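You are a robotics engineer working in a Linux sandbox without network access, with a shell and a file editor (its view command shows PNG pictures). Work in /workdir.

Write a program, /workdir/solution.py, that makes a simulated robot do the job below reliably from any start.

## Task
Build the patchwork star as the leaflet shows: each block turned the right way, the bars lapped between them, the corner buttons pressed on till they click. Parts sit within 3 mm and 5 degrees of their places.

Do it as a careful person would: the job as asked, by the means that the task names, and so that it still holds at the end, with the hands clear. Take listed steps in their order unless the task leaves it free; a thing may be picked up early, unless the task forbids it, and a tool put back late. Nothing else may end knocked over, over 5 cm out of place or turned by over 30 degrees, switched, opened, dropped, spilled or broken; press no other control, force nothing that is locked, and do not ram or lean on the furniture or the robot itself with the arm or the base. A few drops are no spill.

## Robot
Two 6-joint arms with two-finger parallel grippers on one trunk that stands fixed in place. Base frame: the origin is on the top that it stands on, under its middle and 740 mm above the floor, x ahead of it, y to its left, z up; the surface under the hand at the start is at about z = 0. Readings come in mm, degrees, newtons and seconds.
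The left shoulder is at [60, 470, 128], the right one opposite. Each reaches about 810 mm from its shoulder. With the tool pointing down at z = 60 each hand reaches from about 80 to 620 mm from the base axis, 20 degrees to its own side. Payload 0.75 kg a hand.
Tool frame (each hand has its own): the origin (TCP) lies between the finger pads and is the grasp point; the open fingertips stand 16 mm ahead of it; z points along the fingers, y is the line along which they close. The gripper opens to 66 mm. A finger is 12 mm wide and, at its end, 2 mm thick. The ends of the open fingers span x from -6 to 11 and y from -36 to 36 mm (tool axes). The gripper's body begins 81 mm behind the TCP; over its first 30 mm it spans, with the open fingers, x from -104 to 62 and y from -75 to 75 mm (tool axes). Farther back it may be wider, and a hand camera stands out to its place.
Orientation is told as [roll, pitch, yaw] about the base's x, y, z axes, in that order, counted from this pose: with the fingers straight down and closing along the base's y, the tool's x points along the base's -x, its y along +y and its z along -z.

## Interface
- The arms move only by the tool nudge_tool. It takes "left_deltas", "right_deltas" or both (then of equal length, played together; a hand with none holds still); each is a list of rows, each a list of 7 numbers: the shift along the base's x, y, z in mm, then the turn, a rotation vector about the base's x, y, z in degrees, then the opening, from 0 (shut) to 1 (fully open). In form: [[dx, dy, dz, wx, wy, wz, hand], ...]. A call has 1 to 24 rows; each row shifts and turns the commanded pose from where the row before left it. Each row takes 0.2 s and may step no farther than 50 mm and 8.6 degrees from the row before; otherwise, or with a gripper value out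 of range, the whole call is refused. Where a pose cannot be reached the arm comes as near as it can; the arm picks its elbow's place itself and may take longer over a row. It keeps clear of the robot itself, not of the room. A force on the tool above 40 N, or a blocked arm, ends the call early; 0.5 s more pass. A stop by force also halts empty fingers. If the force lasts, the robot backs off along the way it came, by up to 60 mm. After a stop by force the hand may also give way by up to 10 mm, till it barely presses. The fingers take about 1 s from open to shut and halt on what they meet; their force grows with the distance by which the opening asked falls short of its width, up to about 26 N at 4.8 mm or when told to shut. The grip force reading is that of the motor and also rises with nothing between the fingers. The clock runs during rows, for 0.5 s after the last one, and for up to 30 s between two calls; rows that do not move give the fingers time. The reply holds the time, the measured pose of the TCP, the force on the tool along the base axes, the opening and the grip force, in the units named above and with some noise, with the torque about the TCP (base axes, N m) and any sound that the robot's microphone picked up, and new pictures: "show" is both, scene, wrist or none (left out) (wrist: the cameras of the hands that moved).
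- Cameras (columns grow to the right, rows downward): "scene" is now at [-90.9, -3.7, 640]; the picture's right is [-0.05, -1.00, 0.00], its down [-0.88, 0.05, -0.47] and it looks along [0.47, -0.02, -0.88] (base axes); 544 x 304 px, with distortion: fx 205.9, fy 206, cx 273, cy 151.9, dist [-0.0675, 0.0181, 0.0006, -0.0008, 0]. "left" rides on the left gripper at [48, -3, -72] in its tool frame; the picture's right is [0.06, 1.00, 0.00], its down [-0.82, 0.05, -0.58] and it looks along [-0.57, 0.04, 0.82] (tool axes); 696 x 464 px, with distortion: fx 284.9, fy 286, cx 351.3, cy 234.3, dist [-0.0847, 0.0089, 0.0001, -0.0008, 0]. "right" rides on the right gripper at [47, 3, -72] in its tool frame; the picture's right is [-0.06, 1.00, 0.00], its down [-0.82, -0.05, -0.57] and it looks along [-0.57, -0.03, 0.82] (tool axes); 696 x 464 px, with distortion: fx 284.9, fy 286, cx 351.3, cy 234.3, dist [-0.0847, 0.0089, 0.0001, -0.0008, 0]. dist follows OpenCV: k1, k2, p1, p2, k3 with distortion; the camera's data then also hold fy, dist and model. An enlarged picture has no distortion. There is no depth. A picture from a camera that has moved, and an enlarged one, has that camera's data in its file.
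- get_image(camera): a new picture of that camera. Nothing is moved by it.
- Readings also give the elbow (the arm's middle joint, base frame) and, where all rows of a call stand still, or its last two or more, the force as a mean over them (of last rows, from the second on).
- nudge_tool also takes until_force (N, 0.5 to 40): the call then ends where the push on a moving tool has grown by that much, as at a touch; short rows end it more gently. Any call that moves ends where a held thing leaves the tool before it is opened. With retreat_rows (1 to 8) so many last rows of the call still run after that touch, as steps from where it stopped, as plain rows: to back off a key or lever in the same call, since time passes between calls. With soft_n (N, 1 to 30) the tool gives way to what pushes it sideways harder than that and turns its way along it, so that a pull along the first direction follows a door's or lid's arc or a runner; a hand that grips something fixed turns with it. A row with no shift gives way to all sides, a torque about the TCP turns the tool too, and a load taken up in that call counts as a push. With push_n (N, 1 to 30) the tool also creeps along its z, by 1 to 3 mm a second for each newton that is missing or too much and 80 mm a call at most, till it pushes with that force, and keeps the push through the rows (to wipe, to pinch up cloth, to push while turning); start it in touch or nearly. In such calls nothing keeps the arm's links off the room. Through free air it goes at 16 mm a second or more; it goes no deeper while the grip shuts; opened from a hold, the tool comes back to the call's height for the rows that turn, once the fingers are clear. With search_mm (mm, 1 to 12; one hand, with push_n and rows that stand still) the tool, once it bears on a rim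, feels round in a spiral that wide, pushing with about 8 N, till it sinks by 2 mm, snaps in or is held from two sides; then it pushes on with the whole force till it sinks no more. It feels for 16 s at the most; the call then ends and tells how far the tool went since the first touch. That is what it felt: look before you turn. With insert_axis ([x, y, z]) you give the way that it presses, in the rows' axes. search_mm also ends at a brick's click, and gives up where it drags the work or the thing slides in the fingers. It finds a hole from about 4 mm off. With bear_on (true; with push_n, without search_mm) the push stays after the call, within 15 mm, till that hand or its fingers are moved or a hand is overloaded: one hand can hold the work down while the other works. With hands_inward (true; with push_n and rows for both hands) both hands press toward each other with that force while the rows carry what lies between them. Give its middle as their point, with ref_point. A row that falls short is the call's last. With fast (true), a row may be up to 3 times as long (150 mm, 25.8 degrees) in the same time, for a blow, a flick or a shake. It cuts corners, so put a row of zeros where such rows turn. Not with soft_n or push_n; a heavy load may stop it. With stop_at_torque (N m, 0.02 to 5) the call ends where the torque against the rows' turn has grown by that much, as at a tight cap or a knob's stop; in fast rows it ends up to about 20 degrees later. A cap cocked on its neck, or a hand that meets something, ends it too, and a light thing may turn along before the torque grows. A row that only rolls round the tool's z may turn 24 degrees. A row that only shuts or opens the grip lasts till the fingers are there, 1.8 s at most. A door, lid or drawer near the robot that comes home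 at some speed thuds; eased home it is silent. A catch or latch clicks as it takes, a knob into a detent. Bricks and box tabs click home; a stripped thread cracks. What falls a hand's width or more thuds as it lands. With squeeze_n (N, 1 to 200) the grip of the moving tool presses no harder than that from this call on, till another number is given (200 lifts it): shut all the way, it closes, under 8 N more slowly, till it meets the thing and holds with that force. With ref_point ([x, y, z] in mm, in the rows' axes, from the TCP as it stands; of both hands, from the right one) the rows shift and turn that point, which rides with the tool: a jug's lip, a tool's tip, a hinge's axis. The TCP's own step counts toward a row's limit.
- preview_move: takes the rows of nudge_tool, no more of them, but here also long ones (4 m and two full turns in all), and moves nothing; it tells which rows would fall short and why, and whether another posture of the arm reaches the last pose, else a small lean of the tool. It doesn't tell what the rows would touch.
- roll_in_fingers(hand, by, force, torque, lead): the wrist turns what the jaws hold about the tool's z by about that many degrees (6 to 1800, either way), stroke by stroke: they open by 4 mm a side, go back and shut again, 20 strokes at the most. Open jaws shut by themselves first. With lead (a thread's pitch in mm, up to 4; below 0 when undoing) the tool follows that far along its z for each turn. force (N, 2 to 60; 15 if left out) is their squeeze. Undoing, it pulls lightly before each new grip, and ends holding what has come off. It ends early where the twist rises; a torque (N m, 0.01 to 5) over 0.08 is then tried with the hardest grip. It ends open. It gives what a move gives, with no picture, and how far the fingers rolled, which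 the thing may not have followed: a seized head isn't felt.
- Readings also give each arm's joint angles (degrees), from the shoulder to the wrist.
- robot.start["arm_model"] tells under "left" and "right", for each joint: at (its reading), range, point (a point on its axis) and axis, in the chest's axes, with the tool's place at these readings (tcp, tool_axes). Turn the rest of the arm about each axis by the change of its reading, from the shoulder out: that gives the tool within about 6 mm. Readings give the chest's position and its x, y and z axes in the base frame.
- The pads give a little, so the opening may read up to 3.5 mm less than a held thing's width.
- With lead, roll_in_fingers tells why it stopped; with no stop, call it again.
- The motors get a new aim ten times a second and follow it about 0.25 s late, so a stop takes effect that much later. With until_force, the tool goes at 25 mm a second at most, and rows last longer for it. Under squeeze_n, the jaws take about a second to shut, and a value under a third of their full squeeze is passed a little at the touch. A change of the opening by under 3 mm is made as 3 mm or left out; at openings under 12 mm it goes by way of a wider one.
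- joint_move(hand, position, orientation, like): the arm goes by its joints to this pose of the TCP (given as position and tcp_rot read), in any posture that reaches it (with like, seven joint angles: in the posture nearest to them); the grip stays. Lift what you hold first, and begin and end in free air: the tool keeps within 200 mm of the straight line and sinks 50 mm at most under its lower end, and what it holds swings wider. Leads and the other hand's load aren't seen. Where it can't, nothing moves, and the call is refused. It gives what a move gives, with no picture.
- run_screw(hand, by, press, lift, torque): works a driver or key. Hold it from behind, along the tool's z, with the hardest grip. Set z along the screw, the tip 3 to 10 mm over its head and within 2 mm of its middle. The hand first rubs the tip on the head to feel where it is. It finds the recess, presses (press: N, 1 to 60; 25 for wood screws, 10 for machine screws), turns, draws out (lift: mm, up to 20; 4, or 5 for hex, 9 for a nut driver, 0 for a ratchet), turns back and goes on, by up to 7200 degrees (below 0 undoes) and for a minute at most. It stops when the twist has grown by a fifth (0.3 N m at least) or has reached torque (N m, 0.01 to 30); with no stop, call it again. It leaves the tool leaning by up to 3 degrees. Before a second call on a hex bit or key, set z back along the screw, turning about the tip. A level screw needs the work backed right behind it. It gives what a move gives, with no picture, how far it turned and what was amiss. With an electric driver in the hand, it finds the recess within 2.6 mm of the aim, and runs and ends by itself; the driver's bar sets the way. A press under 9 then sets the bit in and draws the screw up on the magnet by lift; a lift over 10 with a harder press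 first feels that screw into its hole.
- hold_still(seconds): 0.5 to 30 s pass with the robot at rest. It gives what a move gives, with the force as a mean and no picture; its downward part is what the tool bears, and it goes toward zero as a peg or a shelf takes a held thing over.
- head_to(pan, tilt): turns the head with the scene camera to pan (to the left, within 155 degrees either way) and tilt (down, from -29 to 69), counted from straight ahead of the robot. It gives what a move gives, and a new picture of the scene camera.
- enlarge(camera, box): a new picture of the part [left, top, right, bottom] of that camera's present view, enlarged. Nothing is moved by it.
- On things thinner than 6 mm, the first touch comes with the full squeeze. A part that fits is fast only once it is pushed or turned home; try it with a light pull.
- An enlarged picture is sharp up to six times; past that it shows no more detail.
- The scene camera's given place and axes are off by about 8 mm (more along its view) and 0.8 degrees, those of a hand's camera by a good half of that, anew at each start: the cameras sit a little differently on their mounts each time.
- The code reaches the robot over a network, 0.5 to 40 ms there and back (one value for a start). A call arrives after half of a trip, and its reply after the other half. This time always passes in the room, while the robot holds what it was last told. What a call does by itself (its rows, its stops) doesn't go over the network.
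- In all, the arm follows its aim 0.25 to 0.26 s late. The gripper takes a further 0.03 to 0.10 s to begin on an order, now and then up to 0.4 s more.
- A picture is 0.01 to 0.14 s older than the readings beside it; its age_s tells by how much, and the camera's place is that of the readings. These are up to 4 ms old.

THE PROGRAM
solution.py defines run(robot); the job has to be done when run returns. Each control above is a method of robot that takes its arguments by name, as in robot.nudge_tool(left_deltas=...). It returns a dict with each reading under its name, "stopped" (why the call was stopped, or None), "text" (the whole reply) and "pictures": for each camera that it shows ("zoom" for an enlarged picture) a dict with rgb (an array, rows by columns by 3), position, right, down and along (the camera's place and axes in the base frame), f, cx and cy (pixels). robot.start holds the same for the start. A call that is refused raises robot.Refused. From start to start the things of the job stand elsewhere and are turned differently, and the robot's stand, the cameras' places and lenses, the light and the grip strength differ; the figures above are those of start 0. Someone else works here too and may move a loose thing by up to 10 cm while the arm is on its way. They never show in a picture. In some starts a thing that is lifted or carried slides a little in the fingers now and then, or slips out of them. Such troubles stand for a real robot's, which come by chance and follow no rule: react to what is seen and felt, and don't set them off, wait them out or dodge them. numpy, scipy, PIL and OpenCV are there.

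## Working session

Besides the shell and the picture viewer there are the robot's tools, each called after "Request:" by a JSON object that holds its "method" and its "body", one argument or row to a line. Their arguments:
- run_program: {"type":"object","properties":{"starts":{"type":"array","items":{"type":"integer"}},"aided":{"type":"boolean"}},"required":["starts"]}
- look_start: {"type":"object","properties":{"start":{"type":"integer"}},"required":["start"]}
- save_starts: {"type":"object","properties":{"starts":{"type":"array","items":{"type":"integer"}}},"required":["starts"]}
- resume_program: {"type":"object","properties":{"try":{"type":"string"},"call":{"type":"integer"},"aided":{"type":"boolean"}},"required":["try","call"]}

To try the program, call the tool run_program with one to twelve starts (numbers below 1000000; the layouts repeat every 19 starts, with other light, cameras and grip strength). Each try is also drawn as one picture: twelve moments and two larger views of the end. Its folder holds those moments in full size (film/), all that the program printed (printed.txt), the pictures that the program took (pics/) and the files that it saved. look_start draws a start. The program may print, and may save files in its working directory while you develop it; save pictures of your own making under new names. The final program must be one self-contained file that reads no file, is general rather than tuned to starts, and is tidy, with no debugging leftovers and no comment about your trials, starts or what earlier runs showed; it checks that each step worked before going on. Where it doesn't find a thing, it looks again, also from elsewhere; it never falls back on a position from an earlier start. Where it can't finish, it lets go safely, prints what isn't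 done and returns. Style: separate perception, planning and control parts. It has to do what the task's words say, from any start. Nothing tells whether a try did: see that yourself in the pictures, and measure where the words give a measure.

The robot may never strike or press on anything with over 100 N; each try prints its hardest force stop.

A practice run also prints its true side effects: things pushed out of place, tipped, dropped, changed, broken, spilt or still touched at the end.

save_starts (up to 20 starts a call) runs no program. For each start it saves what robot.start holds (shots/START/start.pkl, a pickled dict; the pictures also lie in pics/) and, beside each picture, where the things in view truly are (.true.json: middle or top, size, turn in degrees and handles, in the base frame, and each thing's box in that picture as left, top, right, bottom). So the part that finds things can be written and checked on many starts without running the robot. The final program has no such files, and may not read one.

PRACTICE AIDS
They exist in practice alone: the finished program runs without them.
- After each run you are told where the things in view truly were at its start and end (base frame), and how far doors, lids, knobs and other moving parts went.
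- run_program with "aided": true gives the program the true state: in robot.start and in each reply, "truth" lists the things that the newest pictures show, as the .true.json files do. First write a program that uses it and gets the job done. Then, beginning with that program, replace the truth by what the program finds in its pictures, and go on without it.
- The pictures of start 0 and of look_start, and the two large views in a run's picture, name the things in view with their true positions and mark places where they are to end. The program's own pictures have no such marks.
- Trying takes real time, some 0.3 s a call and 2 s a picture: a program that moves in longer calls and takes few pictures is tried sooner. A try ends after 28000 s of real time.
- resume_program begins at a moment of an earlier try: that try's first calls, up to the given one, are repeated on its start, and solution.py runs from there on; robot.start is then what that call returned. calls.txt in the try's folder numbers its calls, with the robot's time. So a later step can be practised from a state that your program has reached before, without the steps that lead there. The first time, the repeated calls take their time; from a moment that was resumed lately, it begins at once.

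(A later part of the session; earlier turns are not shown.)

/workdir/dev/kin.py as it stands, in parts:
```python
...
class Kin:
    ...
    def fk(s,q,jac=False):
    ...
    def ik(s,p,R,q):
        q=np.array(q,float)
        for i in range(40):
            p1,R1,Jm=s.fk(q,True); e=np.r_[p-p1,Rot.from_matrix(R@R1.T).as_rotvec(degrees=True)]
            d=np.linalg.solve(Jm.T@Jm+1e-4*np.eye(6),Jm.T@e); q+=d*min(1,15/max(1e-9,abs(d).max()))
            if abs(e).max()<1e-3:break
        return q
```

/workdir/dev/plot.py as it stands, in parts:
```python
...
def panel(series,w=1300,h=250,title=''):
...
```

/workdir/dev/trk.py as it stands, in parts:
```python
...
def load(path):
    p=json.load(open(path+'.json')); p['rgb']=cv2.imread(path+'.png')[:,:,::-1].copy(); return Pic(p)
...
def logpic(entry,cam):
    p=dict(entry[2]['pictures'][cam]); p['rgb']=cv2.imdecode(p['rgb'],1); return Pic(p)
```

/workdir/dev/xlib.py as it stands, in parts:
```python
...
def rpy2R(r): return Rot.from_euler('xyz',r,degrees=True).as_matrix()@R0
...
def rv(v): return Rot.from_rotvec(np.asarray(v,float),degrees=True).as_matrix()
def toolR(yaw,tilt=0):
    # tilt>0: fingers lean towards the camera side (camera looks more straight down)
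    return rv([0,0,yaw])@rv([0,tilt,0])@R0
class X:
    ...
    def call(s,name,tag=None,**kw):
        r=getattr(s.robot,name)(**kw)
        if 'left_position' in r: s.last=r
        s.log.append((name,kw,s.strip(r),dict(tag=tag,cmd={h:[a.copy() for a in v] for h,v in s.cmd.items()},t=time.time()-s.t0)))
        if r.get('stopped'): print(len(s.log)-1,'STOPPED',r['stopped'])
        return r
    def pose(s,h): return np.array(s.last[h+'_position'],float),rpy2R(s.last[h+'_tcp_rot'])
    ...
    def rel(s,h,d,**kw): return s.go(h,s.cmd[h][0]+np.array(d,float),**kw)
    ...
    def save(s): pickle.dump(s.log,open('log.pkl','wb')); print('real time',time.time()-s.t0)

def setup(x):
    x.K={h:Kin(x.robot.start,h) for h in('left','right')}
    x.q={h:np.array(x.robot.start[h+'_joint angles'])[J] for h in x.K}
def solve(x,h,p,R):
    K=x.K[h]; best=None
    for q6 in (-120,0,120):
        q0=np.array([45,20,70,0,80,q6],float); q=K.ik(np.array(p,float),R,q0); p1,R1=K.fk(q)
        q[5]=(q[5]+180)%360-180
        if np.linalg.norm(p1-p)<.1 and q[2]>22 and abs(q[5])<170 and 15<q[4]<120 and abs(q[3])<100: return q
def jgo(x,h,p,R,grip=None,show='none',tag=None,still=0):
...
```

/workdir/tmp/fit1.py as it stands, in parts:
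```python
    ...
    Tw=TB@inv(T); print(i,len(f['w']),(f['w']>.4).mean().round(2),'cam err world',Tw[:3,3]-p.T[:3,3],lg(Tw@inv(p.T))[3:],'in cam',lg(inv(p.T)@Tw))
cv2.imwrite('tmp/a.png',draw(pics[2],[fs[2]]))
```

```bash
cd /workdir; cat >> dev/xlib.py <<'E'
OFF={'left':np.array([0.96,-0.3,0.76,-1.42,-2.33,3.72]),'right':np.array([-0.27,0.75,-0.81,-0.55,1.54,-2.15])}
def qread(x,h): return x.K[h].ik(*x.pose(h),np.array(x.last[h+'_joint angles'])[J])
def tgo(x,h,p,R,n=2,grip=None,show='none',tag=None):
    K=x.K[h]; q=solve(x,h,p,R)
    if q is None: print('no ik',h,p); return
    q=q-OFF[h]; qc=q.copy()
    for i in range(n+1):
        r=jgo(x,h,*K.fk(qc),grip=grip,show=show if i==n else 'none',tag=tag if i==n else None)
        qc=qc+(q-qread(x,h))*.9
    return r
def lookR(x,h,target,along,dist):
    pc=x.robot.start['pictures'][h]; Rt=rpy2R(x.robot.start[h+'_tcp_rot'])
    Rc=Rt.T@np.c_[pc['right'],pc['down'],pc['along']]; tc=Rt.T@(pc['position']-np.array(x.robot.start[h+'_position']))
    U,_,V=np.linalg.svd(Rc); Rc=U@V
    a=np.array(along,float); a/=np.linalg.norm(a); best=None
    for roll in (0,180,90,-90,45,-45):
        d=np.array([0,0,-1.]); d=d-a*(a@d); d/=np.linalg.norm(d); d=rv(a*roll)@d
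        R=np.c_[np.cross(d,a),d,a]@Rc.T; p=np.array(target)-a*dist-R@tc
        if solve(x,h,p,R) is not None and (p+R@[-104,0,-100])[2]>60: return p,R
    print('no look')
E
sed -i 's/15<q\[4\]<120/-100<q[4]<120/' dev/xlib.py
cat > dev/e3.py <<'E'
def zoom(x,h,size,c=(351,215),tag='zoom'):
    x.call('enlarge',camera=h,box=[c[0]-size*1.5/2,c[1]-size/2,c[0]+size*1.5/2,c[1]+size/2],tag=tag)
def inspect(x,h,o,name,sizes,tilt):
    sg=1 if h=='left' else -1
    c=np.array([330,sg*60,260.])
    R=rv([-sg*70,0,0])@toolR(sg*90,tilt)
    tgo(x,h,c,R,n=1)
    dn=rv([-sg*70,0,0])@[0,0,-1]
    for k,a in enumerate((-dn,rv([0,0,25])@-dn,rv([-sg*35,0,0])@-dn)):
        pr=lookR(x,o,c+dn*20,a,135)
        if pr is None: continue
        tgo(x,o,*pr,n=1,show='wrist',tag=name)
        for s in sizes: zoom(x,o,s,tag=name)
    jgo(x,o,[250,-sg*380,220],toolR(0))
def pick(x,h,p,yaw,tilt,op):
    R=toolR(yaw,tilt); p=np.array(p,float)
    tgo(x,h,p+[0,0,60],R,grip=op,n=0); tgo(x,h,p+[0,0,25],R,n=1,show='wrist',tag='hover'); tgo(x,h,p,R,show='wrist',tag='at')
    x.rel(h,[0,0,0],grip=0,still=2,show='wrist',tag='shut'); x.pr(h,'shut')
    x.rel(h,[0,0,60],still=1,show='wrist',tag='held'); x.pr(h,'held'); zoom(x,h,232,tag='held'); x.rel(h,[0,0,80])
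def put(x,h,p,yaw,tilt):
    R=toolR(yaw,tilt); p=np.array(p,float)
    tgo(x,h,p+[0,0,140],R,n=0); tgo(x,h,p+[0,0,20],R,n=1); tgo(x,h,p+[0,0,1],R,n=1); x.rel(h,[0,0,0],grip=min(1,x.last[h+'_finger_gap']/66+.2),still=2); x.rel(h,[0,0,140])
def run(robot):
    x=X(robot); setup(x)
    jgo(x,'right',[250,-380,220],toolR(0))
    pick(x,'left',[370,194,21],74,25,1); inspect(x,'left','right','block',(200,),25); put(x,'left',[370,194,21],74,25)
    pick(x,'left',[260,187,21],50,25,1); put(x,'left',[260,187,21],50,25)
    pick(x,'left',[467,180,21],87,25,1); put(x,'left',[467,180,21],87,25)
    pick(x,'left',[BX,BY,20],90,25,.7); inspect(x,'left','right','button',(80,),25); put(x,'left',[BX,BY,20],90,25)
    jgo(x,'left',[250,380,220],toolR(0))
    pick(x,'right',[319-85,-166,30],0,0,.5); inspect(x,'right','left','light',(232,),0); put(x,'right',[319-85,-166,30],0,0)
    pick(x,'right',[338-85,-423,30],0,0,.5); inspect(x,'right','left','dark',(232,),0); put(x,'right',[338-85,-423,30],0,0)
    x.save()
E
python3 - <<'E'
import sys,pickle; sys.path.insert(0,'/workdir/dev'); from trk import *
V=pickle.load(open('/workdir/tmp/views.pkl','rb')); L=pickle.load(open('/workdir/runs/005_start0/log.pkl','rb'))
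for st,k,h,T,TB,sc in V:
    if st==0 and h=='left' and k in(9,10,22,23):
        p=logpic(L[k],h); Tw=TB@inv(T); m=(p.rgb.min(2)>175).astype(np.uint8)
        n,lab,stt,cen=cv2.connectedComponentsWithStats(m)
        for s,c in zip(stt[1:],cen[1:]):
            if 300<s[4]<3000 and .7<s[2]/s[3]<1.4:
                d=Tw[:3,:3]@p.ray([c])[0]; print(k,s[4],(Tw[:3,3]+d*(14-Tw[2,3])/d[2]).round(1))
E
```

```text
9 454 [191.3 -33.6  14. ]
10 567 [192.2 -34.   14. ]
22 1051 [ 165.5 -101.5   14. ]
23 1215 [191.4 -32.4  14. ]
23 1126 [187.7  11.3  14. ]
23 990 [483.2 178.5  14. ]
```

```bash
cd /workdir; sed -i 's/BX,BY/191.5,-33/g' dev/e3.py; cat dev/kin.py dev/xlib.py dev/e3.py > solution.py
```

```text
(no output)
```

Request:
{"method": "run_program", "body": {
  "starts": [0]
}}

```text
start 0: the program ran to its end; ended at 221 s after 145 calls; force stops 1, the hardest at 42 N; side effects: none; picture: runs/006_start0/film.png
truly, at the start (base frame, mm): patchwork board middle [385.0, -10.0, 25.0], turned -87.0 degrees; patchwork block middle [260.0, 187.0, 9.0], turned -130.0 degrees; patchwork block middle [399.0, 284.0, 9.0], turned -114.0 degrees; patchwork block middle [471.0, 419.0, 9.0], turned 131.0 degrees; patchwork block middle [183.0, 337.0, 9.0], turned -31.0 degrees; patchwork block middle [467.0, 180.0, 9.0], turned 177.0 degrees; patchwork block middle [309.0, 284.0, 9.0], turned -122.0 degrees; patchwork block middle [370.0, 194.0, 9.0], turned 164.0 degrees; patchwork block middle [346.0, 406.0, 9.0], turned -121.0 degrees; patchwork block middle [485.0, 265.0, 9.0], turned -19.0 degrees; light bar middle [319.0, -166.0, 14.0], turned 0.0 degrees; light bar middle [347.0, -210.0, 14.0], turned 1.0 degrees; light bar middle [326.0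, -254.0, 14.0], turned -3.0 degrees; dark bar middle [367.0, -312.0, 14.0], turned -1.0 degrees; dark bar middle [453.0, -360.0, 14.0], turned 1.0 degrees; dark bar middle [338.0, -423.0, 14.0], turned 0.0 degrees
truly, at the end (base frame, mm): patchwork board middle [385.0, -10.0, 25.0], turned -87.0 degrees; patchwork block middle [258.0, 187.0, 9.0], turned -130.0 degrees; patchwork block middle [399.0, 284.0, 9.0], turned -114.0 degrees; patchwork block middle [471.0, 419.0, 9.0], turned 131.0 degrees; patchwork block middle [183.0, 337.0, 9.0], turned -31.0 degrees; patchwork block middle [465.0, 181.0, 9.0], turned 177.0 degrees; patchwork block middle [309.0, 284.0, 9.0], turned -122.0 degrees; patchwork block middle [366.0, 195.0, 9.0], turned 164.0 degrees; patchwork block middle [346.0, 406.0, 9.0], turned -121.0 degrees; patchwork block middle [485.0, 265.0, 9.0], turned -19.0 degrees; light bar middle [319.0, -166.0, 14.0], turned 0.0 degrees; light bar middle [347.0, -210.0, 14.0], turned 1.0 degrees; light bar middle [326.0, -254.0, 14.0], turned -3.0 degrees; dark bar middle [367.0, -312.0, 14.0], turned -1.0 degrees; dark bar middle [453.0, -360.0, 14.0], turned 1.0 degrees; dark bar middle [338.0, -423.0, 14.0], turned 0.0 degrees
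ap 21.2 25.8
no ik left [330.  60. 260.]
REACH right [323.77310593  -9.30369674 274.67317841]
no ik right [ 271.34182991 -408.73403404  255.67148503]
REACH right [250, -380, 220]
REACH right [250, -380, 220]
86 STOPPED stopped in row 1 (left hand): the held thing left the tool; the commanded pose is now the measured one
REACH right [ 231.66233359 -163.34528481   90.83188471]
REACH right [ 231.77906673 -163.36982629   56.070678  ]
no ik right [196.80056913  88.04227474 603.39518124]
REACH right [ 231.88269045 -163.37606667   31.26839408]
no ik right [197.61443672 154.71863327 498.44651907]
no ik right [-26.25971197  68.18385292 720.70191948]
95 shut cmd [ 231.9 -163.4   31.3] pos [264.2, -291.0, 122.3] [86.8, -32.8, -45.8] F [-0.5, 0.9, 1.5] q [38.0, -2.7, 0.0, 177.6, 175.5, 82.1, -122.5] gap 0.0 20.5
96 held cmd [ 231.9 -163.4   91.3] pos [261.6, -292.4, 175.5] [85.6, -33.0, -45.4] F [0.2, 0.0, -1.5] q [39.1, -39.8, 0.0, 173.8, 175.2, 40.4, -119.6] gap 0.0 20.5
REACH right [330.42886618 -61.18220729 261.01533444]
no look
REACH left [348.14795375   7.66017841 266.15181919]
no ik left [304.68644437 339.42040687 294.15620159]
REACH right [-69.94696773  38.28399431 -96.50254852]
REACH right [-69.94696773  38.28399431 -96.50254852]
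REACH right [ 253.46116956 -420.18932821   88.86919558]
REACH right [ 253.46116956 -420.18932821   88.86919558]
124 STOPPED stopped in row 4 (right hand): the force on the tool passed its limit at 42 N (the readings are from after the stop); the commanded pose is now the measured one
REACH right [ 152.77030594 -563.86488603 -219.45407488]
125 shut cmd [ 152.8 -563.9 -219.5] pos [114.7, -820.5, 46.5] [65.1, -18.1, 0.6] F [1.0, -1.2, -1.0] q [-86.7, 50.8, 0.0, 68.1, 12.4, 126.5, -98.0] gap 0.0 20.8
126 held cmd [ 152.8 -563.9 -159.5] pos [114.7, -820.5, 46.6] [65.1, -18.1, 0.6] F [-0.3, -1.4, -0.7] q [-86.7, 50.8, 0.0, 68.1, 12.4, 126.5, -98.0] gap 0.0 20.2
REACH right [330.42886618 -61.18220729 261.01533444]
REACH right [-377.74651544    6.35301157 -188.18695902]
REACH right [-377.74651544    6.35301157 -188.18695902]
no look
no ik left [304.27363283 338.72933047 293.66815428]
REACH right [ 253.60620778 -419.94783975  168.46330756]
REACH right [ 253.60620778 -419.94783975  168.46330756]
REACH right [ 253.39415053 -420.4003681    49.26778519]
no ik right [ 213.38180272 -548.6664236    31.6032259 ]
REACH right [ 253.37648948 -420.52248417   30.51176648]
no ik right [ 185.91230365 -556.90580441   -1.04034658]
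real time 259.8017077445984
```

```bash
cd /workdir; head -22 runs/006_start0/printed.txt | cut -c1-220; cat > dev/mont.py <<'E'
import pickle,sys,cv2,numpy as np
def mont(ims,cols,sc=1):
    h=max(i.shape[0] for i in ims);w=max(i.shape[1] for i in ims)
    ims=[cv2.copyMakeBorder(i,0,h-i.shape[0],0,w-i.shape[1],0) for i in ims]
    while len(ims)%cols: ims.append(ims[0]*0)
    o=np.vstack([np.hstack(ims[i:i+cols]) for i in range(0,len(ims),cols)])
    return cv2.resize(o,None,fx=sc,fy=sc,interpolation=cv2.INTER_AREA)
if __name__=='__main__':
    L=pickle.load(open(sys.argv[1]+'/log.pkl','rb'))
    if len(sys.argv)==2:
        print([(k,l[3] and l[3]['tag'],*l[2]['pictures']) for k,l in enumerate(L) if l[2]['pictures']])
    else:
        ims=[]
        for k in map(int,sys.argv[4:]):
            for c,p in L[k][2]['pictures'].items():
                im=cv2.imdecode(p['rgb'],1)[:,:,::-1].copy(); cv2.putText(im,f'{k} {c}',(5,22),0,.7,(255,0,255),2); ims.append(im)
        cv2.imwrite('tmp/a.png',mont(ims,int(sys.argv[2]),float(sys.argv[3])))
E
python3 dev/mont.py runs/006_start0
```

```text
8 shut cmd [372.  194.4  17.8] pos [369.2, 195.0, 23.8] [0.2, 26.7, 71.5] F [-1.0, 0.0, 5.8] q [29.3, 19.3, 0.0, 109.8, 34.6, 51.2, 78.6] gap 53.1 26.0
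9 held cmd [372.  194.4  77.8] pos [367.0, 197.4, 69.5] [1.9, 26.0, 72.7] F [0.5, -0.2, -1.4] q [29.4, 14.4, 0.0, 106.7, 30.6, 59.0, 85.5] gap 53.1 26.0
no ik left [330.  60. 260.]
REACH right [323.77310593  -9.30369674 274.67317841]
REACH right [323.77310593  -9.30369674 274.67317841]
no ik right [ 290.1549743  -326.13168787  290.44728791]
36 shut cmd [260.5 184.4  18.1] pos [258.1, 187.8, 22.3] [0.3, 27.0, 47.9] F [-1.3, 1.3, 0.3] q [39.7, 12.2, 0.0, 121.7, 34.6, 53.0, 64.6] gap 53.4 25.9
37 held cmd [260.5 184.4  78.1] pos [257.4, 188.5, 75.1] [1.7, 27.0, 48.4] F [0.1, -0.8, -2.8] q [39.7, 6.2, 0.0, 117.7, 30.7, 62.7, 71.8] gap 53.4 25.7
53 shut cmd [468.3 179.6  20.7] pos [464.4, 182.1, 21.9] [0.9, 26.2, 84.5] F [-1.0, 0.5, 0.3] q [25.7, 30.7, 0.0, 90.2, 31.0, 54.5, 92.7] gap 53.1 26.4
54 held cmd [468.3 179.6  80.7] pos [463.9, 182.2, 68.6] [2.3, 25.7, 85.0] F [0.9, -0.2, -1.8] q [25.7, 27.2, 0.0, 86.2, 28.3, 62.4, 97.8] gap 53.1 25.6
70 shut cmd [196.7 -32.3  15.6] pos [194.1, -30.6, 20.0] [0.7, 24.1, 88.1] F [0.0, -1.2, 3.8] q [71.6, 27.4, 0.0, 96.0, 15.5, 35.0, 148.5] gap 21.2 26.0
71 held cmd [196.7 -32.3  75.6] pos [192.6, -24.9, 62.0] [1.5, 22.2, 88.5] F [-0.4, 0.3, -2.1] q [71.6, 23.3, 0.0, 93.0, 12.7, 43.9, 152.1] gap 21.2 25.8
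no ik left [330.  60. 260.]
REACH right [323.77310593  -9.30369674 274.67317841]
no ik right [ 271.34182991 -408.73403404  255.67148503]
REACH right [250, -380, 220]
REACH right [250, -380, 220]
86 STOPPED stopped in row 1 (left hand): the held thing left the tool; the commanded pose is now the measured one
REACH right [ 231.66233359 -163.34528481   90.83188471]
REACH right [ 231.77906673 -163.36982629   56.070678  ]
no ik right [196.80056913  88.04227474 603.39518124]
REACH right [ 231.88269045 -163.37606667   31.26839408]
[(0, None, 'scene', 'right', 'left'), (4, 'hover', 'left'), (7, 'at', 'left'), (8, 'shut', 'left'), (9, 'held', 'left'), (10, 'held', 'zoom'), (13, 'block', 'right'), (14, 'block', 'zoom'), (16, 'block', 'right'), (17, 'block', 'zoom'), (20, 'block', 'zoom'), (32, 'hover', 'left'), (35, 'at', 'left'), (36, 'shut', 'left'), (37, 'held', 'left'), (38, 'held', 'zoom'), (49, 'hover', 'left'), (52, 'at', 'left'), (53, 'shut', 'left'), (54, 'held', 'left'), (55, 'held', 'zoom'), (66, 'hover', 'left'), (69, 'at', 'left'), (70, 'shut', 'left'), (71, 'held', 'left'), (72, 'held', 'zoom'), (75, 'button', 'right'), (76, 'button', 'zoom'), (78, 'button', 'right'), (79, 'button', 'zoom'), (81, 'button', 'zoom'), (95, 'shut', 'right'), (96, 'held', 'right'), (97, 'held', 'zoom'), (103, 'light', 'left'), (104, 'light', 'zoom'), (106, 'light', 'zoom'), (121, 'hover', 'right'), (124, 'at', 'right'), (125, 'shut', 'right'), (126, 'held', 'right'), (127, 'held', 'zoom'), (133, 'dark', 'left'), (134, 'dark', 'zoom'), (136, 'dark', 'zoom')]
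```

```bash
cd /workdir; python3 dev/mont.py runs/006_start0 3 0.7 7 9 10 38 55 69 71 72 13 16 75 78
```

```text
(no output)
```

View /workdir/tmp/a.png

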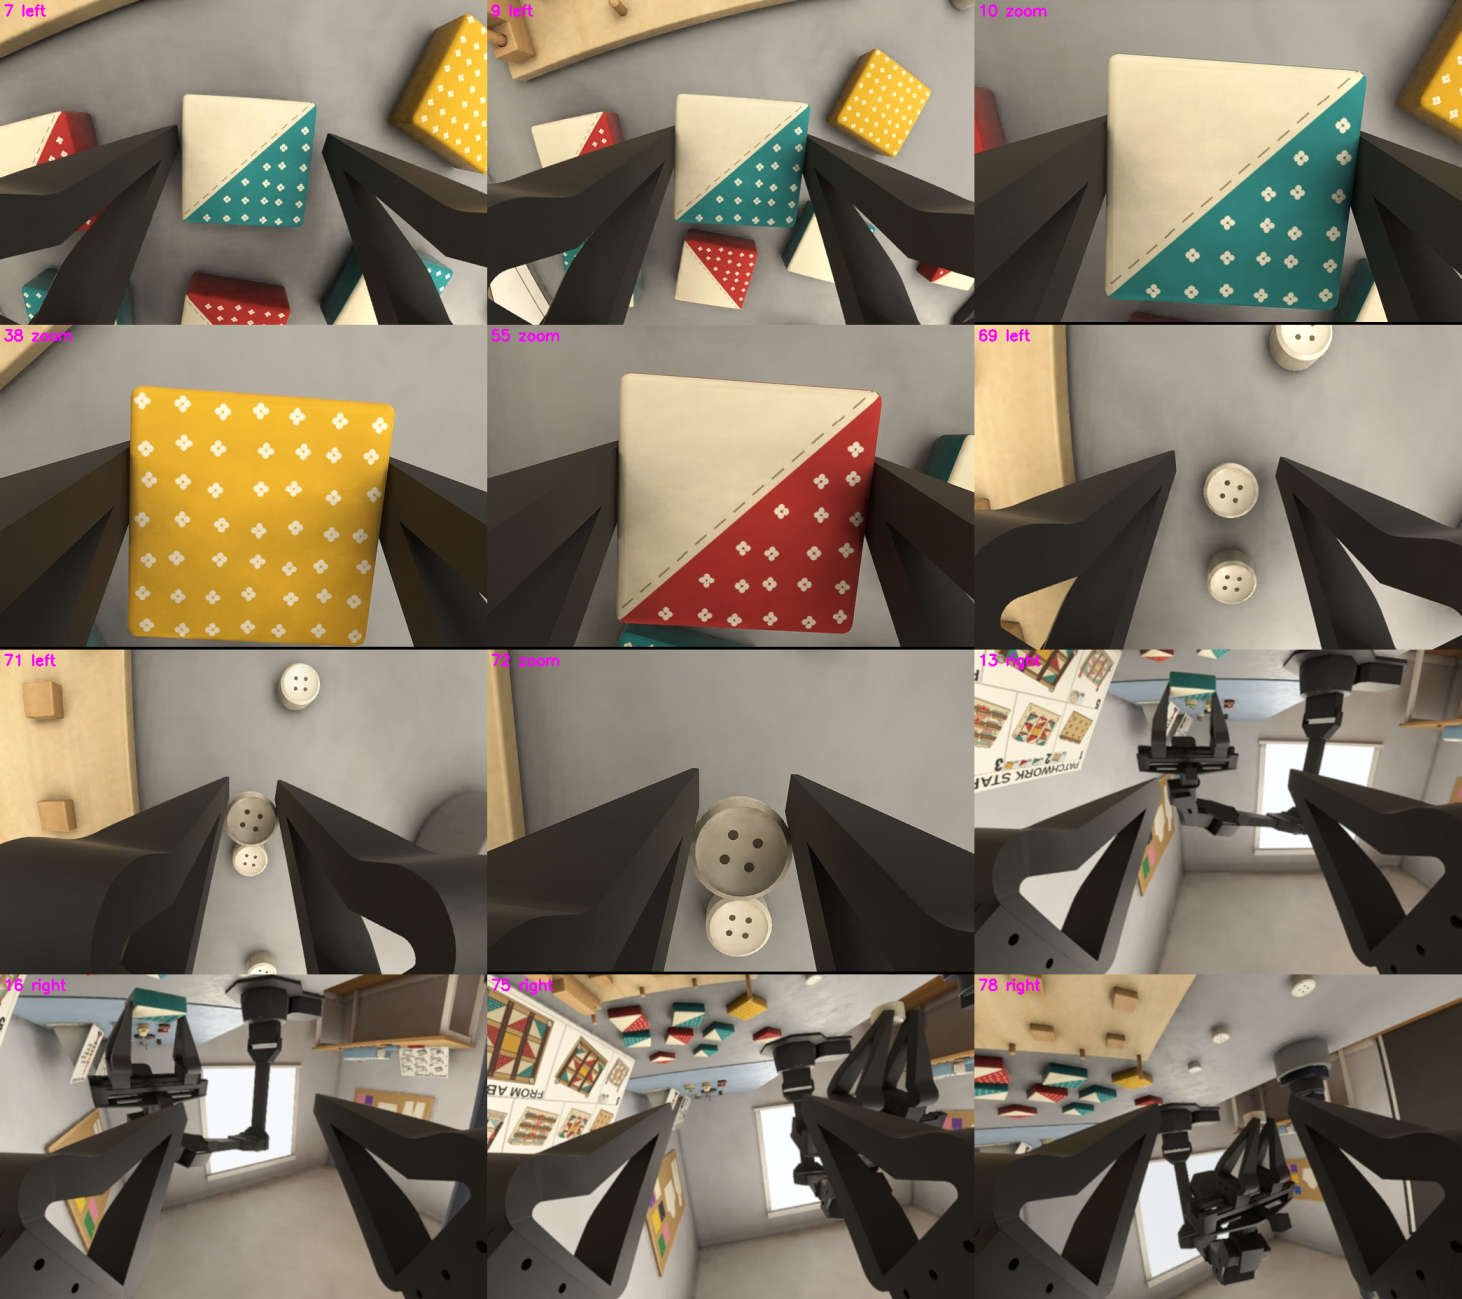

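```bash
cd /workdir; mkdir -p src; cat > src/00_head.py <<'E'
"""Builds the patchwork star: nine blocks, three light bars, four dark bars and four buttons.

Parts of this file: geometry, models of the parts, perception, planning, control, and the job itself.
Lengths are in mm and angles in degrees; poses are 4 x 4 matrices.
"""
import itertools
from dataclasses import dataclass, field

import cv2
import numpy as np
from scipy.optimize import least_squares, linear_sum_assignment
from scipy.spatial.transform import Rotation

E
cat > src/10_geom.py <<'E'
# ======================================================================================
# Geometry
# ======================================================================================

HANDS = ("left", "right")
UP = np.array([0.0, 0.0, 1.0])
FINGERS_DOWN = np.diag([-1.0, 1.0, -1.0])


def rotation(vector):
    return cv2.Rodrigues(np.radians(np.asarray(vector, float)))[0]


def rotation_vector(matrix):
    return Rotation.from_matrix(matrix).as_rotvec(degrees=True)


def pose(position=(0, 0, 0), matrix=None):
    result = np.eye(4)
    result[:3, 3] = position
    if matrix is not None:
        result[:3, :3] = matrix
    return result


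def level_pose(x, y, z=0.0, yaw=0.0):
    return pose((x, y, z), rotation((0, 0, yaw)))


def tool_pose(position, yaw, lean):
    """Fingers down and turned by yaw; a positive lean brings the hand's camera over the fingertips."""
    return pose(position, rotation((0, 0, yaw)) @ rotation((0, lean, 0)) @ FINGERS_DOWN)


def inverse(transform):
    back = transform[:3, :3].T
    return pose(-back @ transform[:3, 3], back)


def carry(transform, points):
    return np.asarray(points, float) @ transform[:3, :3].T + transform[:3, 3]


def twist_pose(twist):
    return pose(twist[:3], rotation(twist[3:]))


def pose_twist(transform):
    return np.r_[transform[:3, 3], rotation_vector(transform[:3, :3])]


def shifted(transform, shift):
    return pose(shift) @ transform


def wrap(angle, period=360.0):
    return (angle + period / 2) % period - period / 2


def yaw_of(transform):
    return float(np.degrees(np.arctan2(transform[1, 0], transform[0, 0])))


def tilt_of(transform):
    return float(np.degrees(np.arccos(np.clip(transform[2, 2], -1, 1))))


def nearest_rotation(matrix):
    left, _, right = np.linalg.svd(matrix)
    return left @ right


class Kinematics:
    """Closed-form model of one arm; q holds waist, shoulder, elbow and the three wrist joints."""

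    JOINTS = [0, 1, 3, 4, 5, 6]

    def __init__(self, start, hand):
        model = start["arm_model"][hand]
        points = np.array(model["point"], float)
        self.sign = np.sign(model["axis"][0][2])
        self.shoulder = points[1] + np.round(start["chest position"])
        self.limits = np.array(model["range"], float)[self.JOINTS]
        upper = points[3] - points[1]
        self.upper = np.linalg.norm(upper)
        self.fore = np.linalg.norm(points[5] - points[3])
        self.hand = np.linalg.norm(np.array(model["tcp"]) - points[5])
        azimuth = np.radians(self.sign * model["at"][0])
        outward = upper[:2] @ [np.cos(azimuth), np.sin(azimuth)]
        self.bend = np.degrees(np.arctan2(outward, upper[2])) - model["at"][1]

    def chain(self, q):
        """Returns the elbow, the wrist's middle and the tool's pose."""
        waist = rotation((0, 0, self.sign * q[0]))
        elbow = self.shoulder + self.upper * (waist @ rotation((0, q[1] + self.bend, 0)))[:, 2]
        forearm = waist @ rotation((0, q[1] + q[2], 0))
        wrist = elbow + self.fore * forearm[:, 2]
        tool = (forearm @ rotation((0, 0, self.sign * q[3])) @ rotation((0, q[4], 0))
                @ rotation((0, 0, self.sign * q[5])))
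        return elbow, wrist, pose(wrist + self.hand * tool[:, 2], tool)

    def forward(self, q):
        return self.chain(q)[2]

    def solve(self, tool):
        """Joint angles with the elbow up and the wrist bent downward, or None out of reach."""
        x, y, z = tool[:3, 3] - self.hand * tool[:3, 2] - self.shoulder
        reach = np.sqrt(x * x + y * y + z * z)
        cosine = (reach ** 2 - self.upper ** 2 - self.fore ** 2) / (2 * self.upper * self.fore)
        if abs(cosine) >= 1:
            return None
        knee = np.arccos(cosine)
        upper = np.arctan2(np.hypot(x, y), z) - np.arctan2(self.fore * np.sin(knee), self.upper + self.fore * cosine)
        azimuth, upper, knee = np.degrees([np.arctan2(y, x), upper, knee])
        w = (rotation((0, 0, azimuth)) @ rotation((0, upper + knee, 0))).T @ tool[:3, :3]
        roll, pitch, spin = np.degrees([np.arctan2(w[1, 2], w[0, 2]), np.arccos(np.clip(w[2, 2], -1, 1)),
                                        np.arctan2(w[2, 1], -w[2, 0])])
        return np.array([self.sign * azimuth, upper - self.bend, knee + self.bend,
                         self.sign * roll, pitch, self.sign * spin])

    def jacobian(self, q):
        """Shift and turn of the tool, in base axes, for one degree of each joint."""
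        here = self.forward(q)
        columns = []
        for step in np.eye(6) * 0.01:
            there = self.forward(q + step)
            columns.append(np.r_[there[:3, 3] - here[:3, 3], rotation_vector(there[:3, :3] @ here[:3, :3].T)])
        return np.array(columns).T / 0.01

    def margin(self, q):
        """Degrees left to the nearest joint limit, stretched elbow or straight wrist."""
        if q is None:
            return -np.inf
        return min((q - self.limits[:, 0]).min(), (self.limits[:, 1] - q).min(),
                   q[2] - self.bend - 12, q[4] - 10, 100 - abs(q[3]))

    def read(self, reply, hand):
        """Joint angles, finer than their own readings, from all readings of the arm together."""
        angles = np.array(reply[hand + "_joint angles"], float)[self.JOINTS]
        turn = Rotation.from_euler("xyz", reply[hand + "_tcp_rot"], degrees=True).as_matrix() @ FINGERS_DOWN

        def misfit(q):
            elbow, _, tool = self.chain(q)
            return np.r_[tool[:3, 3] - reply[hand + "_position"], 0.7 * (elbow - reply[hand + "_elbow"]),
                         2 * rotation_vector(tool[:3, :3] @ turn.T), 2 * (q - angles)]

        here = misfit(angles)
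        slopes = np.array([misfit(angles + step) - here for step in np.eye(6) * 0.01]).T / 0.01
        return angles - np.linalg.lstsq(slopes, here, rcond=None)[0]

    def route(self, q_from, q_to, fractions):
        """Joint angles on a way that swings the wrist round the shoulder and keeps a held thing level."""
        ends = [self.chain(q) for q in (q_from, q_to)]
        polar = [np.array([np.hypot(*(wrist - self.shoulder)[:2]), np.radians(self.sign * q[0]), wrist[2]])
                 for (_, wrist, _), q in zip(ends, (q_from, q_to))]
        first, last = (tool[:3, :3] for _, _, tool in ends)
        rough = self.sign * ((q_to[0] - q_from[0]) - (q_to[5] - q_from[5]))
        exact = np.degrees(np.arctan2(last[1, 1], last[0, 1]) - np.arctan2(first[1, 1], first[0, 1]))
        yaw = rough + wrap(exact - rough)
        rest = rotation_vector(first.T @ rotation((0, 0, -yaw)) @ last)
        way = []
        for t in fractions:
            radius, azimuth, height = polar[0] + t * (polar[1] - polar[0])
            turn = rotation((0, 0, yaw * t)) @ first @ rotation(rest * t)
            wrist = np.r_[self.shoulder[:2] + radius * np.array([np.cos(azimuth), np.sin(azimuth)]), height]
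            way.append(self.solve(pose(wrist + self.hand * turn[:, 2], turn)))
        return way


E
cat > dev/rec.py <<'E'
import pickle, time
class Rec:
    """development wrapper: logs every call"""
    def __init__(s,robot):
        s.robot=robot; s.start=robot.start; s.Refused=robot.Refused; s.t0=time.time(); s.tag=None
        s.log=[('start',{},s.strip(robot.start),None)]; s.extra=lambda:{}
    def strip(s,r):
        o={k:v for k,v in r.items() if k!='pictures'}
        o['pictures']={c:{k:(v if k!='rgb' else cv2.imencode('.png',v)[1]) for k,v in p.items()} for c,p in r.get('pictures',{}).items()}
        return o
    def __getattr__(s,name):
        def f(**kw):
            r=getattr(s.robot,name)(**kw)
            s.log.append((name,kw,s.strip(r),dict(tag=s.tag,t=time.time()-s.t0,**s.extra())))
            return r
        return f
    def save(s): pickle.dump(s.log,open('log.pkl','wb')); print('real time',round(time.time()-s.t0))
E
cat > dev/x2.py <<'E'
np.set_printoptions(suppress=True,precision=2,linewidth=200)
OFF={0:{'left':[0.96,-0.3,0.76,-1.42,-2.33,3.72],'right':[-0.27,0.75,-0.81,-0.55,1.54,-2.15]}}
class A:
    def __init__(s,rb,h,off=np.zeros(6)):
        s.rb=rb;s.h=h;s.K=Kinematics(rb.start,h); s.q=s.K.read(rb.start,h); s.off=np.array(off); s.grip=1.; s.r=rb.start
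        s.qc=s.K.solve(pose(rb.start[h+'_position'],FINGERS_DOWN))
    def send(s,qs,show='none',**kw):
        T=[s.K.forward(q) for q in [s.qc]+list(qs)]
        rows=[[*map(float,b[:3,3]-a[:3,3]),*map(float,rotation_vector(b[:3,:3]@a[:3,:3].T)),s.grip] for a,b in zip(T,T[1:])]
        s.qc=np.array(qs[-1]); s.rb.extra=lambda:dict(qc=np.array(qs),h=s.h)
        while rows:
            part,rows=rows[:24],rows[24:]
            s.r=r=s.rb.nudge_tool(**{s.h+'_deltas':part},show=show if not rows else 'none',**kw); s.q=s.K.read(r,s.h)
            if r['stopped'] or 'out of reach' in r['text']:
                print(len(s.rb.log)-1,r['stopped'],[l for l in r['text'].split('\n') if 'reach' in l]); s.qc=s.q.copy(); return r
        return r
    def to(s,q,joint=False,**kw):
        for n in range(1,80):
            fr=np.arange(1,n+1)/n; qs=[s.qc+(q-s.qc)*f for f in fr] if joint else s.K.route(s.qc,q,fr); T=[s.K.forward(q) for q in [s.qc]+qs]
            if all(np.linalg.norm(b[:3,3]-a[:3,3])<35 and np.linalg.norm(rotation_vector(b[:3,:3]@a[:3,:3].T))<8.4 for a,b in zip(T,T[1:])): break
        return s.send(qs,**kw)
    def go(s,T,n=0,show='none',joint=False):
        q=s.K.solve(T); assert s.K.margin(q)>0,(s.h,T,q); q=q-s.off
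        s.to(q,joint=joint,show=show if n==0 else 'none')
        for i in range(n): s.to(s.qc+(q-s.q),show=show if i==n-1 else 'none')
    def hand(s,g,show='none'): s.grip=g; s.send([s.qc]*3,show=show)
E
cat > dev/e4.py <<'E'
def friction(rb):
    a=A(rb,'left'); b=A(rb,'right'); b.go(tool_pose((250,-380,220),0,0))
    a.go(tool_pose((380,0,120),90,25)); W=np.array([.22,1.1,.7,.25,.4,.25])
    rb.tag='hold'
    for i in range(8): a.send([a.qc])
    c=a.qc.copy()
    rb.tag='ramp'
    for sg in (1,-1):
        a.send([a.qc+sg*3*W])
        for i in range(30): a.send([a.qc+sg*np.array([.025,.03,.04,.05,.05,.05])])
    rb.tag='dither'
    rng=np.random.default_rng(1)
    for mode in range(3):
        for i in range(14):
            c=c+rng.uniform(-1,1,6)*(.15 if i%2 else .05)
            if mode==0: amp=[1.4,-1.3,1.2,-1.1,1.0,-.9,.8,-.6,0]
            if mode==1: amp=[2,-1.8,1.6,-1.4,1.2,-1,.8,-.5,0]
            if mode==2: amp=[1.3,1.3,-1.15,-1.15,1,1,-.85,-.85,0]
            a.send([c+k*W for k in amp])
    rb.tag='pulse'
    for rep in range(2):
      for k in (.8,1,1.2,1.4,1.7,2,2.5):
        for sg in (1,1,-1,-1):
            c=a.q+np.array([0,-.2,-.5,0,.2,0])
            a.send([c+sg*k*W]*(rep+1)+[c])
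def zoom(rb,h,size,c=(351,225)):
    rb.enlarge(camera=h,box=[c[0]-size*1.5/2,c[1]-size/2,c[0]+size*1.5/2,c[1]+size/2])
def inspect(rb,a,b,hold,part_to_tool,sizes):
    pc=rb.start['pictures'][b.h]; M=inverse(b.K.forward(b.K.read(rb.start,b.h)))@pose(pc['position'],nearest_rotation(np.c_[pc['right'],pc['down'],pc['along']]))
    sg=1 if a.h=='left' else -1; best=None
    for roll in range(0,360,15):
      for el in (-20,-10,0,10):
        for az in (-55,-70,-90):
            d=rotation((0,0,sg*az))@rotation((0,-el,0))@[1,0,0]; x=rotation(d*roll)@np.cross(UP,d); x/=np.linalg.norm(x)
            P=pose((330,sg*40,300),np.c_[x,np.cross(-d,x),-d]); T=P@part_to_tool; m=a.K.margin(a.K.solve(T))
            if m<3: continue
            views=[]
            for side in (0,25):
                al=rotation((0,0,sg*side))@-d; o=[]
                for r2 in range(0,360,20):
                    x2=rotation(al*r2)@np.cross(UP,al); x2/=np.linalg.norm(x2)
                    Tb=pose(P[:3,3]-al*150,np.c_[x2,np.cross(al,x2),al])@inverse(M); q=b.K.solve(Tb); o.append((min(b.K.margin(q),15)-(0 if q is None else abs(q[5])/40),r2,Tb))
                views.append(max(o,key=lambda v:v[0]))
            sc=min(m,*[v[0] for v in views])
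            if best is None or sc>best[0]: best=(sc,T,views)
    print('inspect',best[0])
    a.go(best[1],n=1,joint=True)
    for v in best[2]:
        b.go(v[2],n=1,show='wrist',joint=True)
        for s in sizes: zoom(rb,b.h,s)
    b.go(tool_pose((250,-sg*380,220),0,0),joint=True)
def trip(rb,a,b,name,p,yaw,lean,op,sizes,dx=0):
    rb.tag=name; T=tool_pose(p,yaw,lean); a.grip=op
    a.go(shifted(T,(0,0,120))); a.go(shifted(T,(0,0,25)),n=1,show='wrist'); a.go(T,n=2); a.hand(0); a.go(shifted(T,(0,0,40)),show='wrist'); zoom(rb,a.h,232); a.go(shifted(T,(0,0,140)))
    inspect(rb,a,b,None,tool_pose((dx,0,p[2]),0,lean),sizes)
    a.go(shifted(T,(0,0,140)),joint=True); a.go(shifted(T,(0,0,20)),n=1); a.go(shifted(T,(0,0,1)),n=1); a.hand(op); a.go(shifted(T,(0,0,140)))
def run(robot):
    rb=Rec(robot)
    try:
        if abs(robot.start['left_position'][0]-338.6)>.3: friction(rb)
        else:
            a=A(rb,'left',OFF[0]['left']); b=A(rb,'right',OFF[0]['right']); b.go(tool_pose((250,-380,220),0,0))
            trip(rb,a,b,'block',(370,194,23),74,25,1,(180,))
            trip(rb,a,b,'button',(191.5,-33,20),90,25,.7,(80,)); a.go(tool_pose((250,380,220),0,0))
            trip(rb,b,a,'light',(319-75,-166,31),0,0,.5,(232,),dx=30)
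            trip(rb,b,a,'dark',(338-75,-423,31),0,0,.5,(232,),dx=30)
    finally: rb.save()
E
cat src/00_head.py src/10_geom.py dev/rec.py dev/x2.py dev/e4.py > solution.py
cat > tmp/t.py <<'E'
exec(open('solution.py').read())
s=pickle.load(open('shots/0/start.pkl','rb'))
for h in HANDS:
    K=Kinematics(s,h); q=K.read(s,h); print(K.upper,K.fore,K.hand,K.bend,q,K.forward(q)[:3,3],s[h+'_position'],K.solve(K.forward(q)))
    qb=K.solve(tool_pose((380,0,120),90*-K.sign,25)); print(np.array(K.route(q,qb,[0,.5,1])),qb)
E
python3 tmp/t.py
```

```text
305.8713618500431 300.04103052749304 199.72503598697884 11.226698693640962 [53.35 22.88 61.05 -0.03 97.01 53.02] [338.62  95.71 213.34] [338.6, 95.8, 213.3] [53.35 22.88 61.05 -0.03 97.01 53.02]
[[ 53.35  22.88  61.05  -0.03  97.01  53.02]
 [ 51.83  26.17  66.51  12.75  86.3   95.96]
 [ 50.31  31.06  69.17  17.93  61.25 134.21]] [ 50.31  31.06  69.17  17.93  61.25 134.21]
305.8851745344975 300.05992734785497 199.7272890718742 11.228437005042588 [37.19  8.35 82.2   0.03 90.39 36.84] [ 378.   -228.58  213.6 ] [377.9, -228.6, 213.6] [37.19  8.35 82.2   0.03 90.39 36.84]
[[ 37.19   8.35  82.2    0.03  90.39  36.84]
 [ 43.75  18.96  77.78  12.95  84.02  87.14]
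 [ 50.31  31.05  69.18  17.93  61.25 134.21]] [ 50.31  31.05  69.18  17.93  61.25 134.21]
```

Request:
{"method": "run_program", "body": {
  "starts": [0,1,7]
}}

```text
start 0: the program ran to its end; ended at 149 s after 106 calls; force stops 0; side effects: none; picture: runs/007_start0/film.png
truly, at the start (base frame, mm): patchwork board middle [385.0, -10.0, 25.0], turned -87.0 degrees; patchwork block middle [260.0, 187.0, 9.0], turned -130.0 degrees; patchwork block middle [399.0, 284.0, 9.0], turned -114.0 degrees; patchwork block middle [471.0, 419.0, 9.0], turned 131.0 degrees; patchwork block middle [183.0, 337.0, 9.0], turned -31.0 degrees; patchwork block middle [467.0, 180.0, 9.0], turned 177.0 degrees; patchwork block middle [309.0, 284.0, 9.0], turned -122.0 degrees; patchwork block middle [370.0, 194.0, 9.0], turned 164.0 degrees; patchwork block middle [346.0, 406.0, 9.0], turned -121.0 degrees; patchwork block middle [485.0, 265.0, 9.0], turned -19.0 degrees; light bar middle [319.0, -166.0, 14.0], turned 0.0 degrees; light bar middle [347.0, -210.0, 14.0], turned 1.0 degrees; light bar middle [326.0, -254.0, 14.0], turned -3.0 degrees; dark bar middle [367.0, -312.0, 14.0], turned -1.0 degrees; dark bar middle [453.0, -360.0, 14.0], turned 1.0 degrees; dark bar middle [338.0, -423.0, 14.0], turned 0.0 degrees
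truly, at the end (base frame, mm): patchwork board middle [385.0, -10.0, 25.0], turned -87.0 degrees; patchwork block middle [260.0, 187.0, 9.0], turned -130.0 degrees; patchwork block middle [399.0, 284.0, 9.0], turned -114.0 degrees; patchwork block middle [471.0, 419.0, 9.0], turned 131.0 degrees; patchwork block middle [183.0, 337.0, 9.0], turned -31.0 degrees; patchwork block middle [467.0, 180.0, 9.0], turned 177.0 degrees; patchwork block middle [309.0, 284.0, 9.0], turned -122.0 degrees; patchwork block middle [368.0, 195.0, 9.0], turned 164.0 degrees; patchwork block middle [346.0, 406.0, 9.0], turned -121.0 degrees; patchwork block middle [485.0, 265.0, 9.0], turned -19.0 degrees; light bar middle [319.0, -166.0, 14.0], turned 1.0 degrees; light bar middle [347.0, -210.0, 14.0], turned 1.0 degrees; light bar middle [326.0, -254.0, 14.0], turned -3.0 degrees; dark bar middle [367.0, -312.0, 14.0], turned -1.0 degrees; dark bar middle [453.0, -360.0, 14.0], turned 1.0 degrees; dark bar middle [338.0, -421.0, 14.0], turned 1.0 degrees
inspect 13.785248861153184
inspect 13.785248861153184
inspect 13.68741277015016
inspect 13.68741277015016
real time 265

start 1: the program crashed; ended at 90 s after 87 calls; force stops 0; side effects: none; picture: runs/007_start1/film.png
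truly, at the start (base frame, mm): patchwork board middle [345.0, 0.0, 25.0], turned -89.0 degrees; patchwork block middle [169.0, 199.0, 9.0], turned -73.0 degrees; patchwork block middle [332.0, 317.0, 9.0], turned -16.0 degrees; patchwork block middle [434.0, 421.0, 9.0], turned -78.0 degrees; patchwork block middle [228.0, 407.0, 9.0], turned 12.0 degrees; patchwork block middle [432.0, 175.0, 9.0], turned -179.0 degrees; patchwork block middle [178.0, 305.0, 9.0], turned -80.0 degrees; patchwork block middle [339.0, 219.0, 9.0], turned 35.0 degrees; patchwork block middle [307.0, 418.0, 9.0], turned -101.0 degrees; patchwork block middle [434.0, 315.0, 9.0], turned -4.0 degrees; light bar middle [283.0, -173.0, 14.0], turned 3.0 degrees; light bar middle [279.0, -223.0, 14.0], turned 0.0 degrees; light bar middle [315.0, -266.0, 14.0], turned -4.0 degrees; dark bar middle [301.0, -318.0, 14.0], turned 0.0 degrees; dark bar middle [230.0, -365.0, 14.0], turned -2.0 degrees; dark bar middle [321.0, -405.0, 14.0], turned 1.0 degrees
truly, at the end (base frame, mm): patchwork board middle [345.0, 0.0, 25.0], turned -89.0 degrees; patchwork block middle [169.0, 199.0, 9.0], turned -73.0 degrees; patchwork block middle [332.0, 317.0, 9.0], turned -16.0 degrees; patchwork block middle [434.0, 421.0, 9.0], turned -78.0 degrees; patchwork block middle [228.0, 407.0, 9.0], turned 12.0 degrees; patchwork block middle [432.0, 175.0, 9.0], turned -179.0 degrees; patchwork block middle [178.0, 305.0, 9.0], turned -80.0 degrees; patchwork block middle [339.0, 219.0, 9.0], turned 35.0 degrees; patchwork block middle [307.0, 418.0, 9.0], turned -101.0 degrees; patchwork block middle [434.0, 315.0, 9.0], turned -4.0 degrees; light bar middle [283.0, -173.0, 14.0], turned 3.0 degrees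; light bar middle [279.0, -223.0, 14.0], turned 0.0 degrees; light bar middle [315.0, -266.0, 14.0], turned -4.0 degrees; dark bar middle [301.0, -318.0, 14.0], turned 0.0 degrees; dark bar middle [230.0, -365.0, 14.0], turned -2.0 degrees; dark bar middle [321.0, -405.0, 14.0], turned 1.0 degrees
real time 121
Traceback (most recent call last):
  File "solution.py", line 285, in run
    if abs(robot.start['left_position'][0]-338.6)>.3: friction(rb)
                                                      ~~~~~~~~^^^^
  File "solution.py", line 244, in friction
    a.send([c+k*W for k in amp])
    ~~~~~~^^^^^^^^^^^^^^^^^^^^^^
  File "solution.py", line 212, in send
    s.r=r=s.rb.nudge_tool(**{s.h+'_deltas':part},show=show if not rows else 'none',**kw); s.q=s.K.read(r,s.h)
          ~~~~~~~~~~~~~~~^^^^^^^^^^^^^^^^^^^^^^^^^^^^^^^^^^^^^^^^^^^^^^^^^^^^^^^^^^^^^^^
  File "solution.py", line 195, in f
    r=getattr(s.robot,name)(**kw)
Refused: row 2 steps farther than a row can; nothing moved

start 7: the program crashed; ended at 91 s after 87 calls; force stops 0; side effects: none; picture: runs/007_start7/film.png
truly, at the start (base frame, mm): patchwork board middle [401.0, 32.0, 25.0], turned -89.0 degrees; patchwork block middle [202.0, 152.0, 9.0], turned -101.0 degrees; patchwork block middle [369.0, 274.0, 9.0], turned 1.0 degrees; patchwork block middle [469.0, 426.0, 9.0], turned -100.0 degrees; patchwork block middle [256.0, 398.0, 9.0], turned -26.0 degrees; patchwork block middle [480.0, 212.0, 9.0], turned 178.0 degrees; patchwork block middle [196.0, 289.0, 9.0], turned -100.0 degrees; patchwork block middle [294.0, 221.0, 9.0], turned 169.0 degrees; patchwork block middle [336.0, 399.0, 9.0], turned -86.0 degrees; patchwork block middle [469.0, 295.0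, 9.0], turned -2.0 degrees; light bar middle [348.0, -151.0, 14.0], turned 12.0 degrees; light bar middle [347.0, -217.0, 14.0], turned -4.0 degrees; light bar middle [382.0, -261.0, 14.0], turned 0.0 degrees; dark bar middle [343.0, -300.0, 14.0], turned -2.0 degrees; dark bar middle [413.0, -338.0, 14.0], turned -1.0 degrees; dark bar middle [280.0, -385.0, 14.0], turned -5.0 degrees
truly, at the end (base frame, mm): patchwork board middle [401.0, 32.0, 25.0], turned -89.0 degrees; patchwork block middle [202.0, 152.0, 9.0], turned -101.0 degrees; patchwork block middle [369.0, 274.0, 9.0], turned 1.0 degrees; patchwork block middle [469.0, 426.0, 9.0], turned -100.0 degrees; patchwork block middle [256.0, 398.0, 9.0], turned -26.0 degrees; patchwork block middle [480.0, 212.0, 9.0], turned 178.0 degrees; patchwork block middle [196.0, 289.0, 9.0], turned -100.0 degrees; patchwork block middle [294.0, 221.0, 9.0], turned 169.0 degrees; patchwork block middle [336.0, 399.0, 9.0], turned -86.0 degrees; patchwork block middle [469.0, 295.0, 9.0], turned -2.0 degrees; light bar middle [348.0, -151.0, 14.0], turned 12.0 degrees; light bar middle [347.0, -217.0, 14.0], turned -4.0 degrees; light bar middle [382.0, -261.0, 14.0], turned 0.0 degrees; dark bar middle [343.0, -300.0, 14.0], turned -2.0 degrees; dark bar middle [413.0, -338.0, 14.0], turned -1.0 degrees; dark bar middle [280.0, -385.0, 14.0], turned -5.0 degrees
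real time 120
Traceback (most recent call last):
  File "solution.py", line 285, in run
    if abs(robot.start['left_position'][0]-338.6)>.3: friction(rb)
                                                      ~~~~~~~~^^^^
  File "solution.py", line 244, in friction
    a.send([c+k*W for k in amp])
    ~~~~~~^^^^^^^^^^^^^^^^^^^^^^
  File "solution.py", line 212, in send
    s.r=r=s.rb.nudge_tool(**{s.h+'_deltas':part},show=show if not rows else 'none',**kw); s.q=s.K.read(r,s.h)
          ~~~~~~~~~~~~~~~^^^^^^^^^^^^^^^^^^^^^^^^^^^^^^^^^^^^^^^^^^^^^^^^^^^^^^^^^^^^^^^
  File "solution.py", line 195, in f
    r=getattr(s.robot,name)(**kw)
Refused: row 2 steps farther than a row can; nothing moved
```

```bash
cd /workdir; python3 dev/mont.py runs/007_start0 | tr -d "'" ; cat > tmp/an3.py <<'E'
exec(open('src/00_head.py').read()+open('src/10_geom.py').read())
import pickle,sys; sys.path.insert(0,'dev'); from plot import *
cols=[]
for st in (1,7):
    L=pickle.load(open(f'runs/007_start{st}/log.pkl','rb')); K=Kinematics(L[0][2],'left')
    E=[l for l in L[1:] if l[3]['tag']]; q=np.array([K.read(l[2],'left') for l in E]); qc=np.array([l[3]['qc'][-1] for l in E])
    cols.append(np.vstack([panel([(q[:,k]-qc[:,k],0,1)],w=700,h=170,title=f'{st} q-qc {k}') for k in range(6)]))
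cv2.imwrite('tmp/b.png',np.hstack(cols))
E
python3 tmp/an3.py
```

```text
[(0, None, scene, right, left), (4, block, left), (9, block, left), (10, block, zoom), (15, block, right), (16, block, zoom), (18, block, right), (19, block, zoom), (30, button, left), (35, button, left), (36, button, zoom), (41, button, right), (42, button, zoom), (44, button, right), (45, button, zoom), (57, light, right), (62, light, right), (63, light, zoom), (68, light, left), (69, light, zoom), (71, light, left), (72, light, zoom), (83, dark, right), (88, dark, right), (89, dark, zoom), (94, dark, left), (95, dark, zoom), (97, dark, left), (98, dark, zoom)]
```

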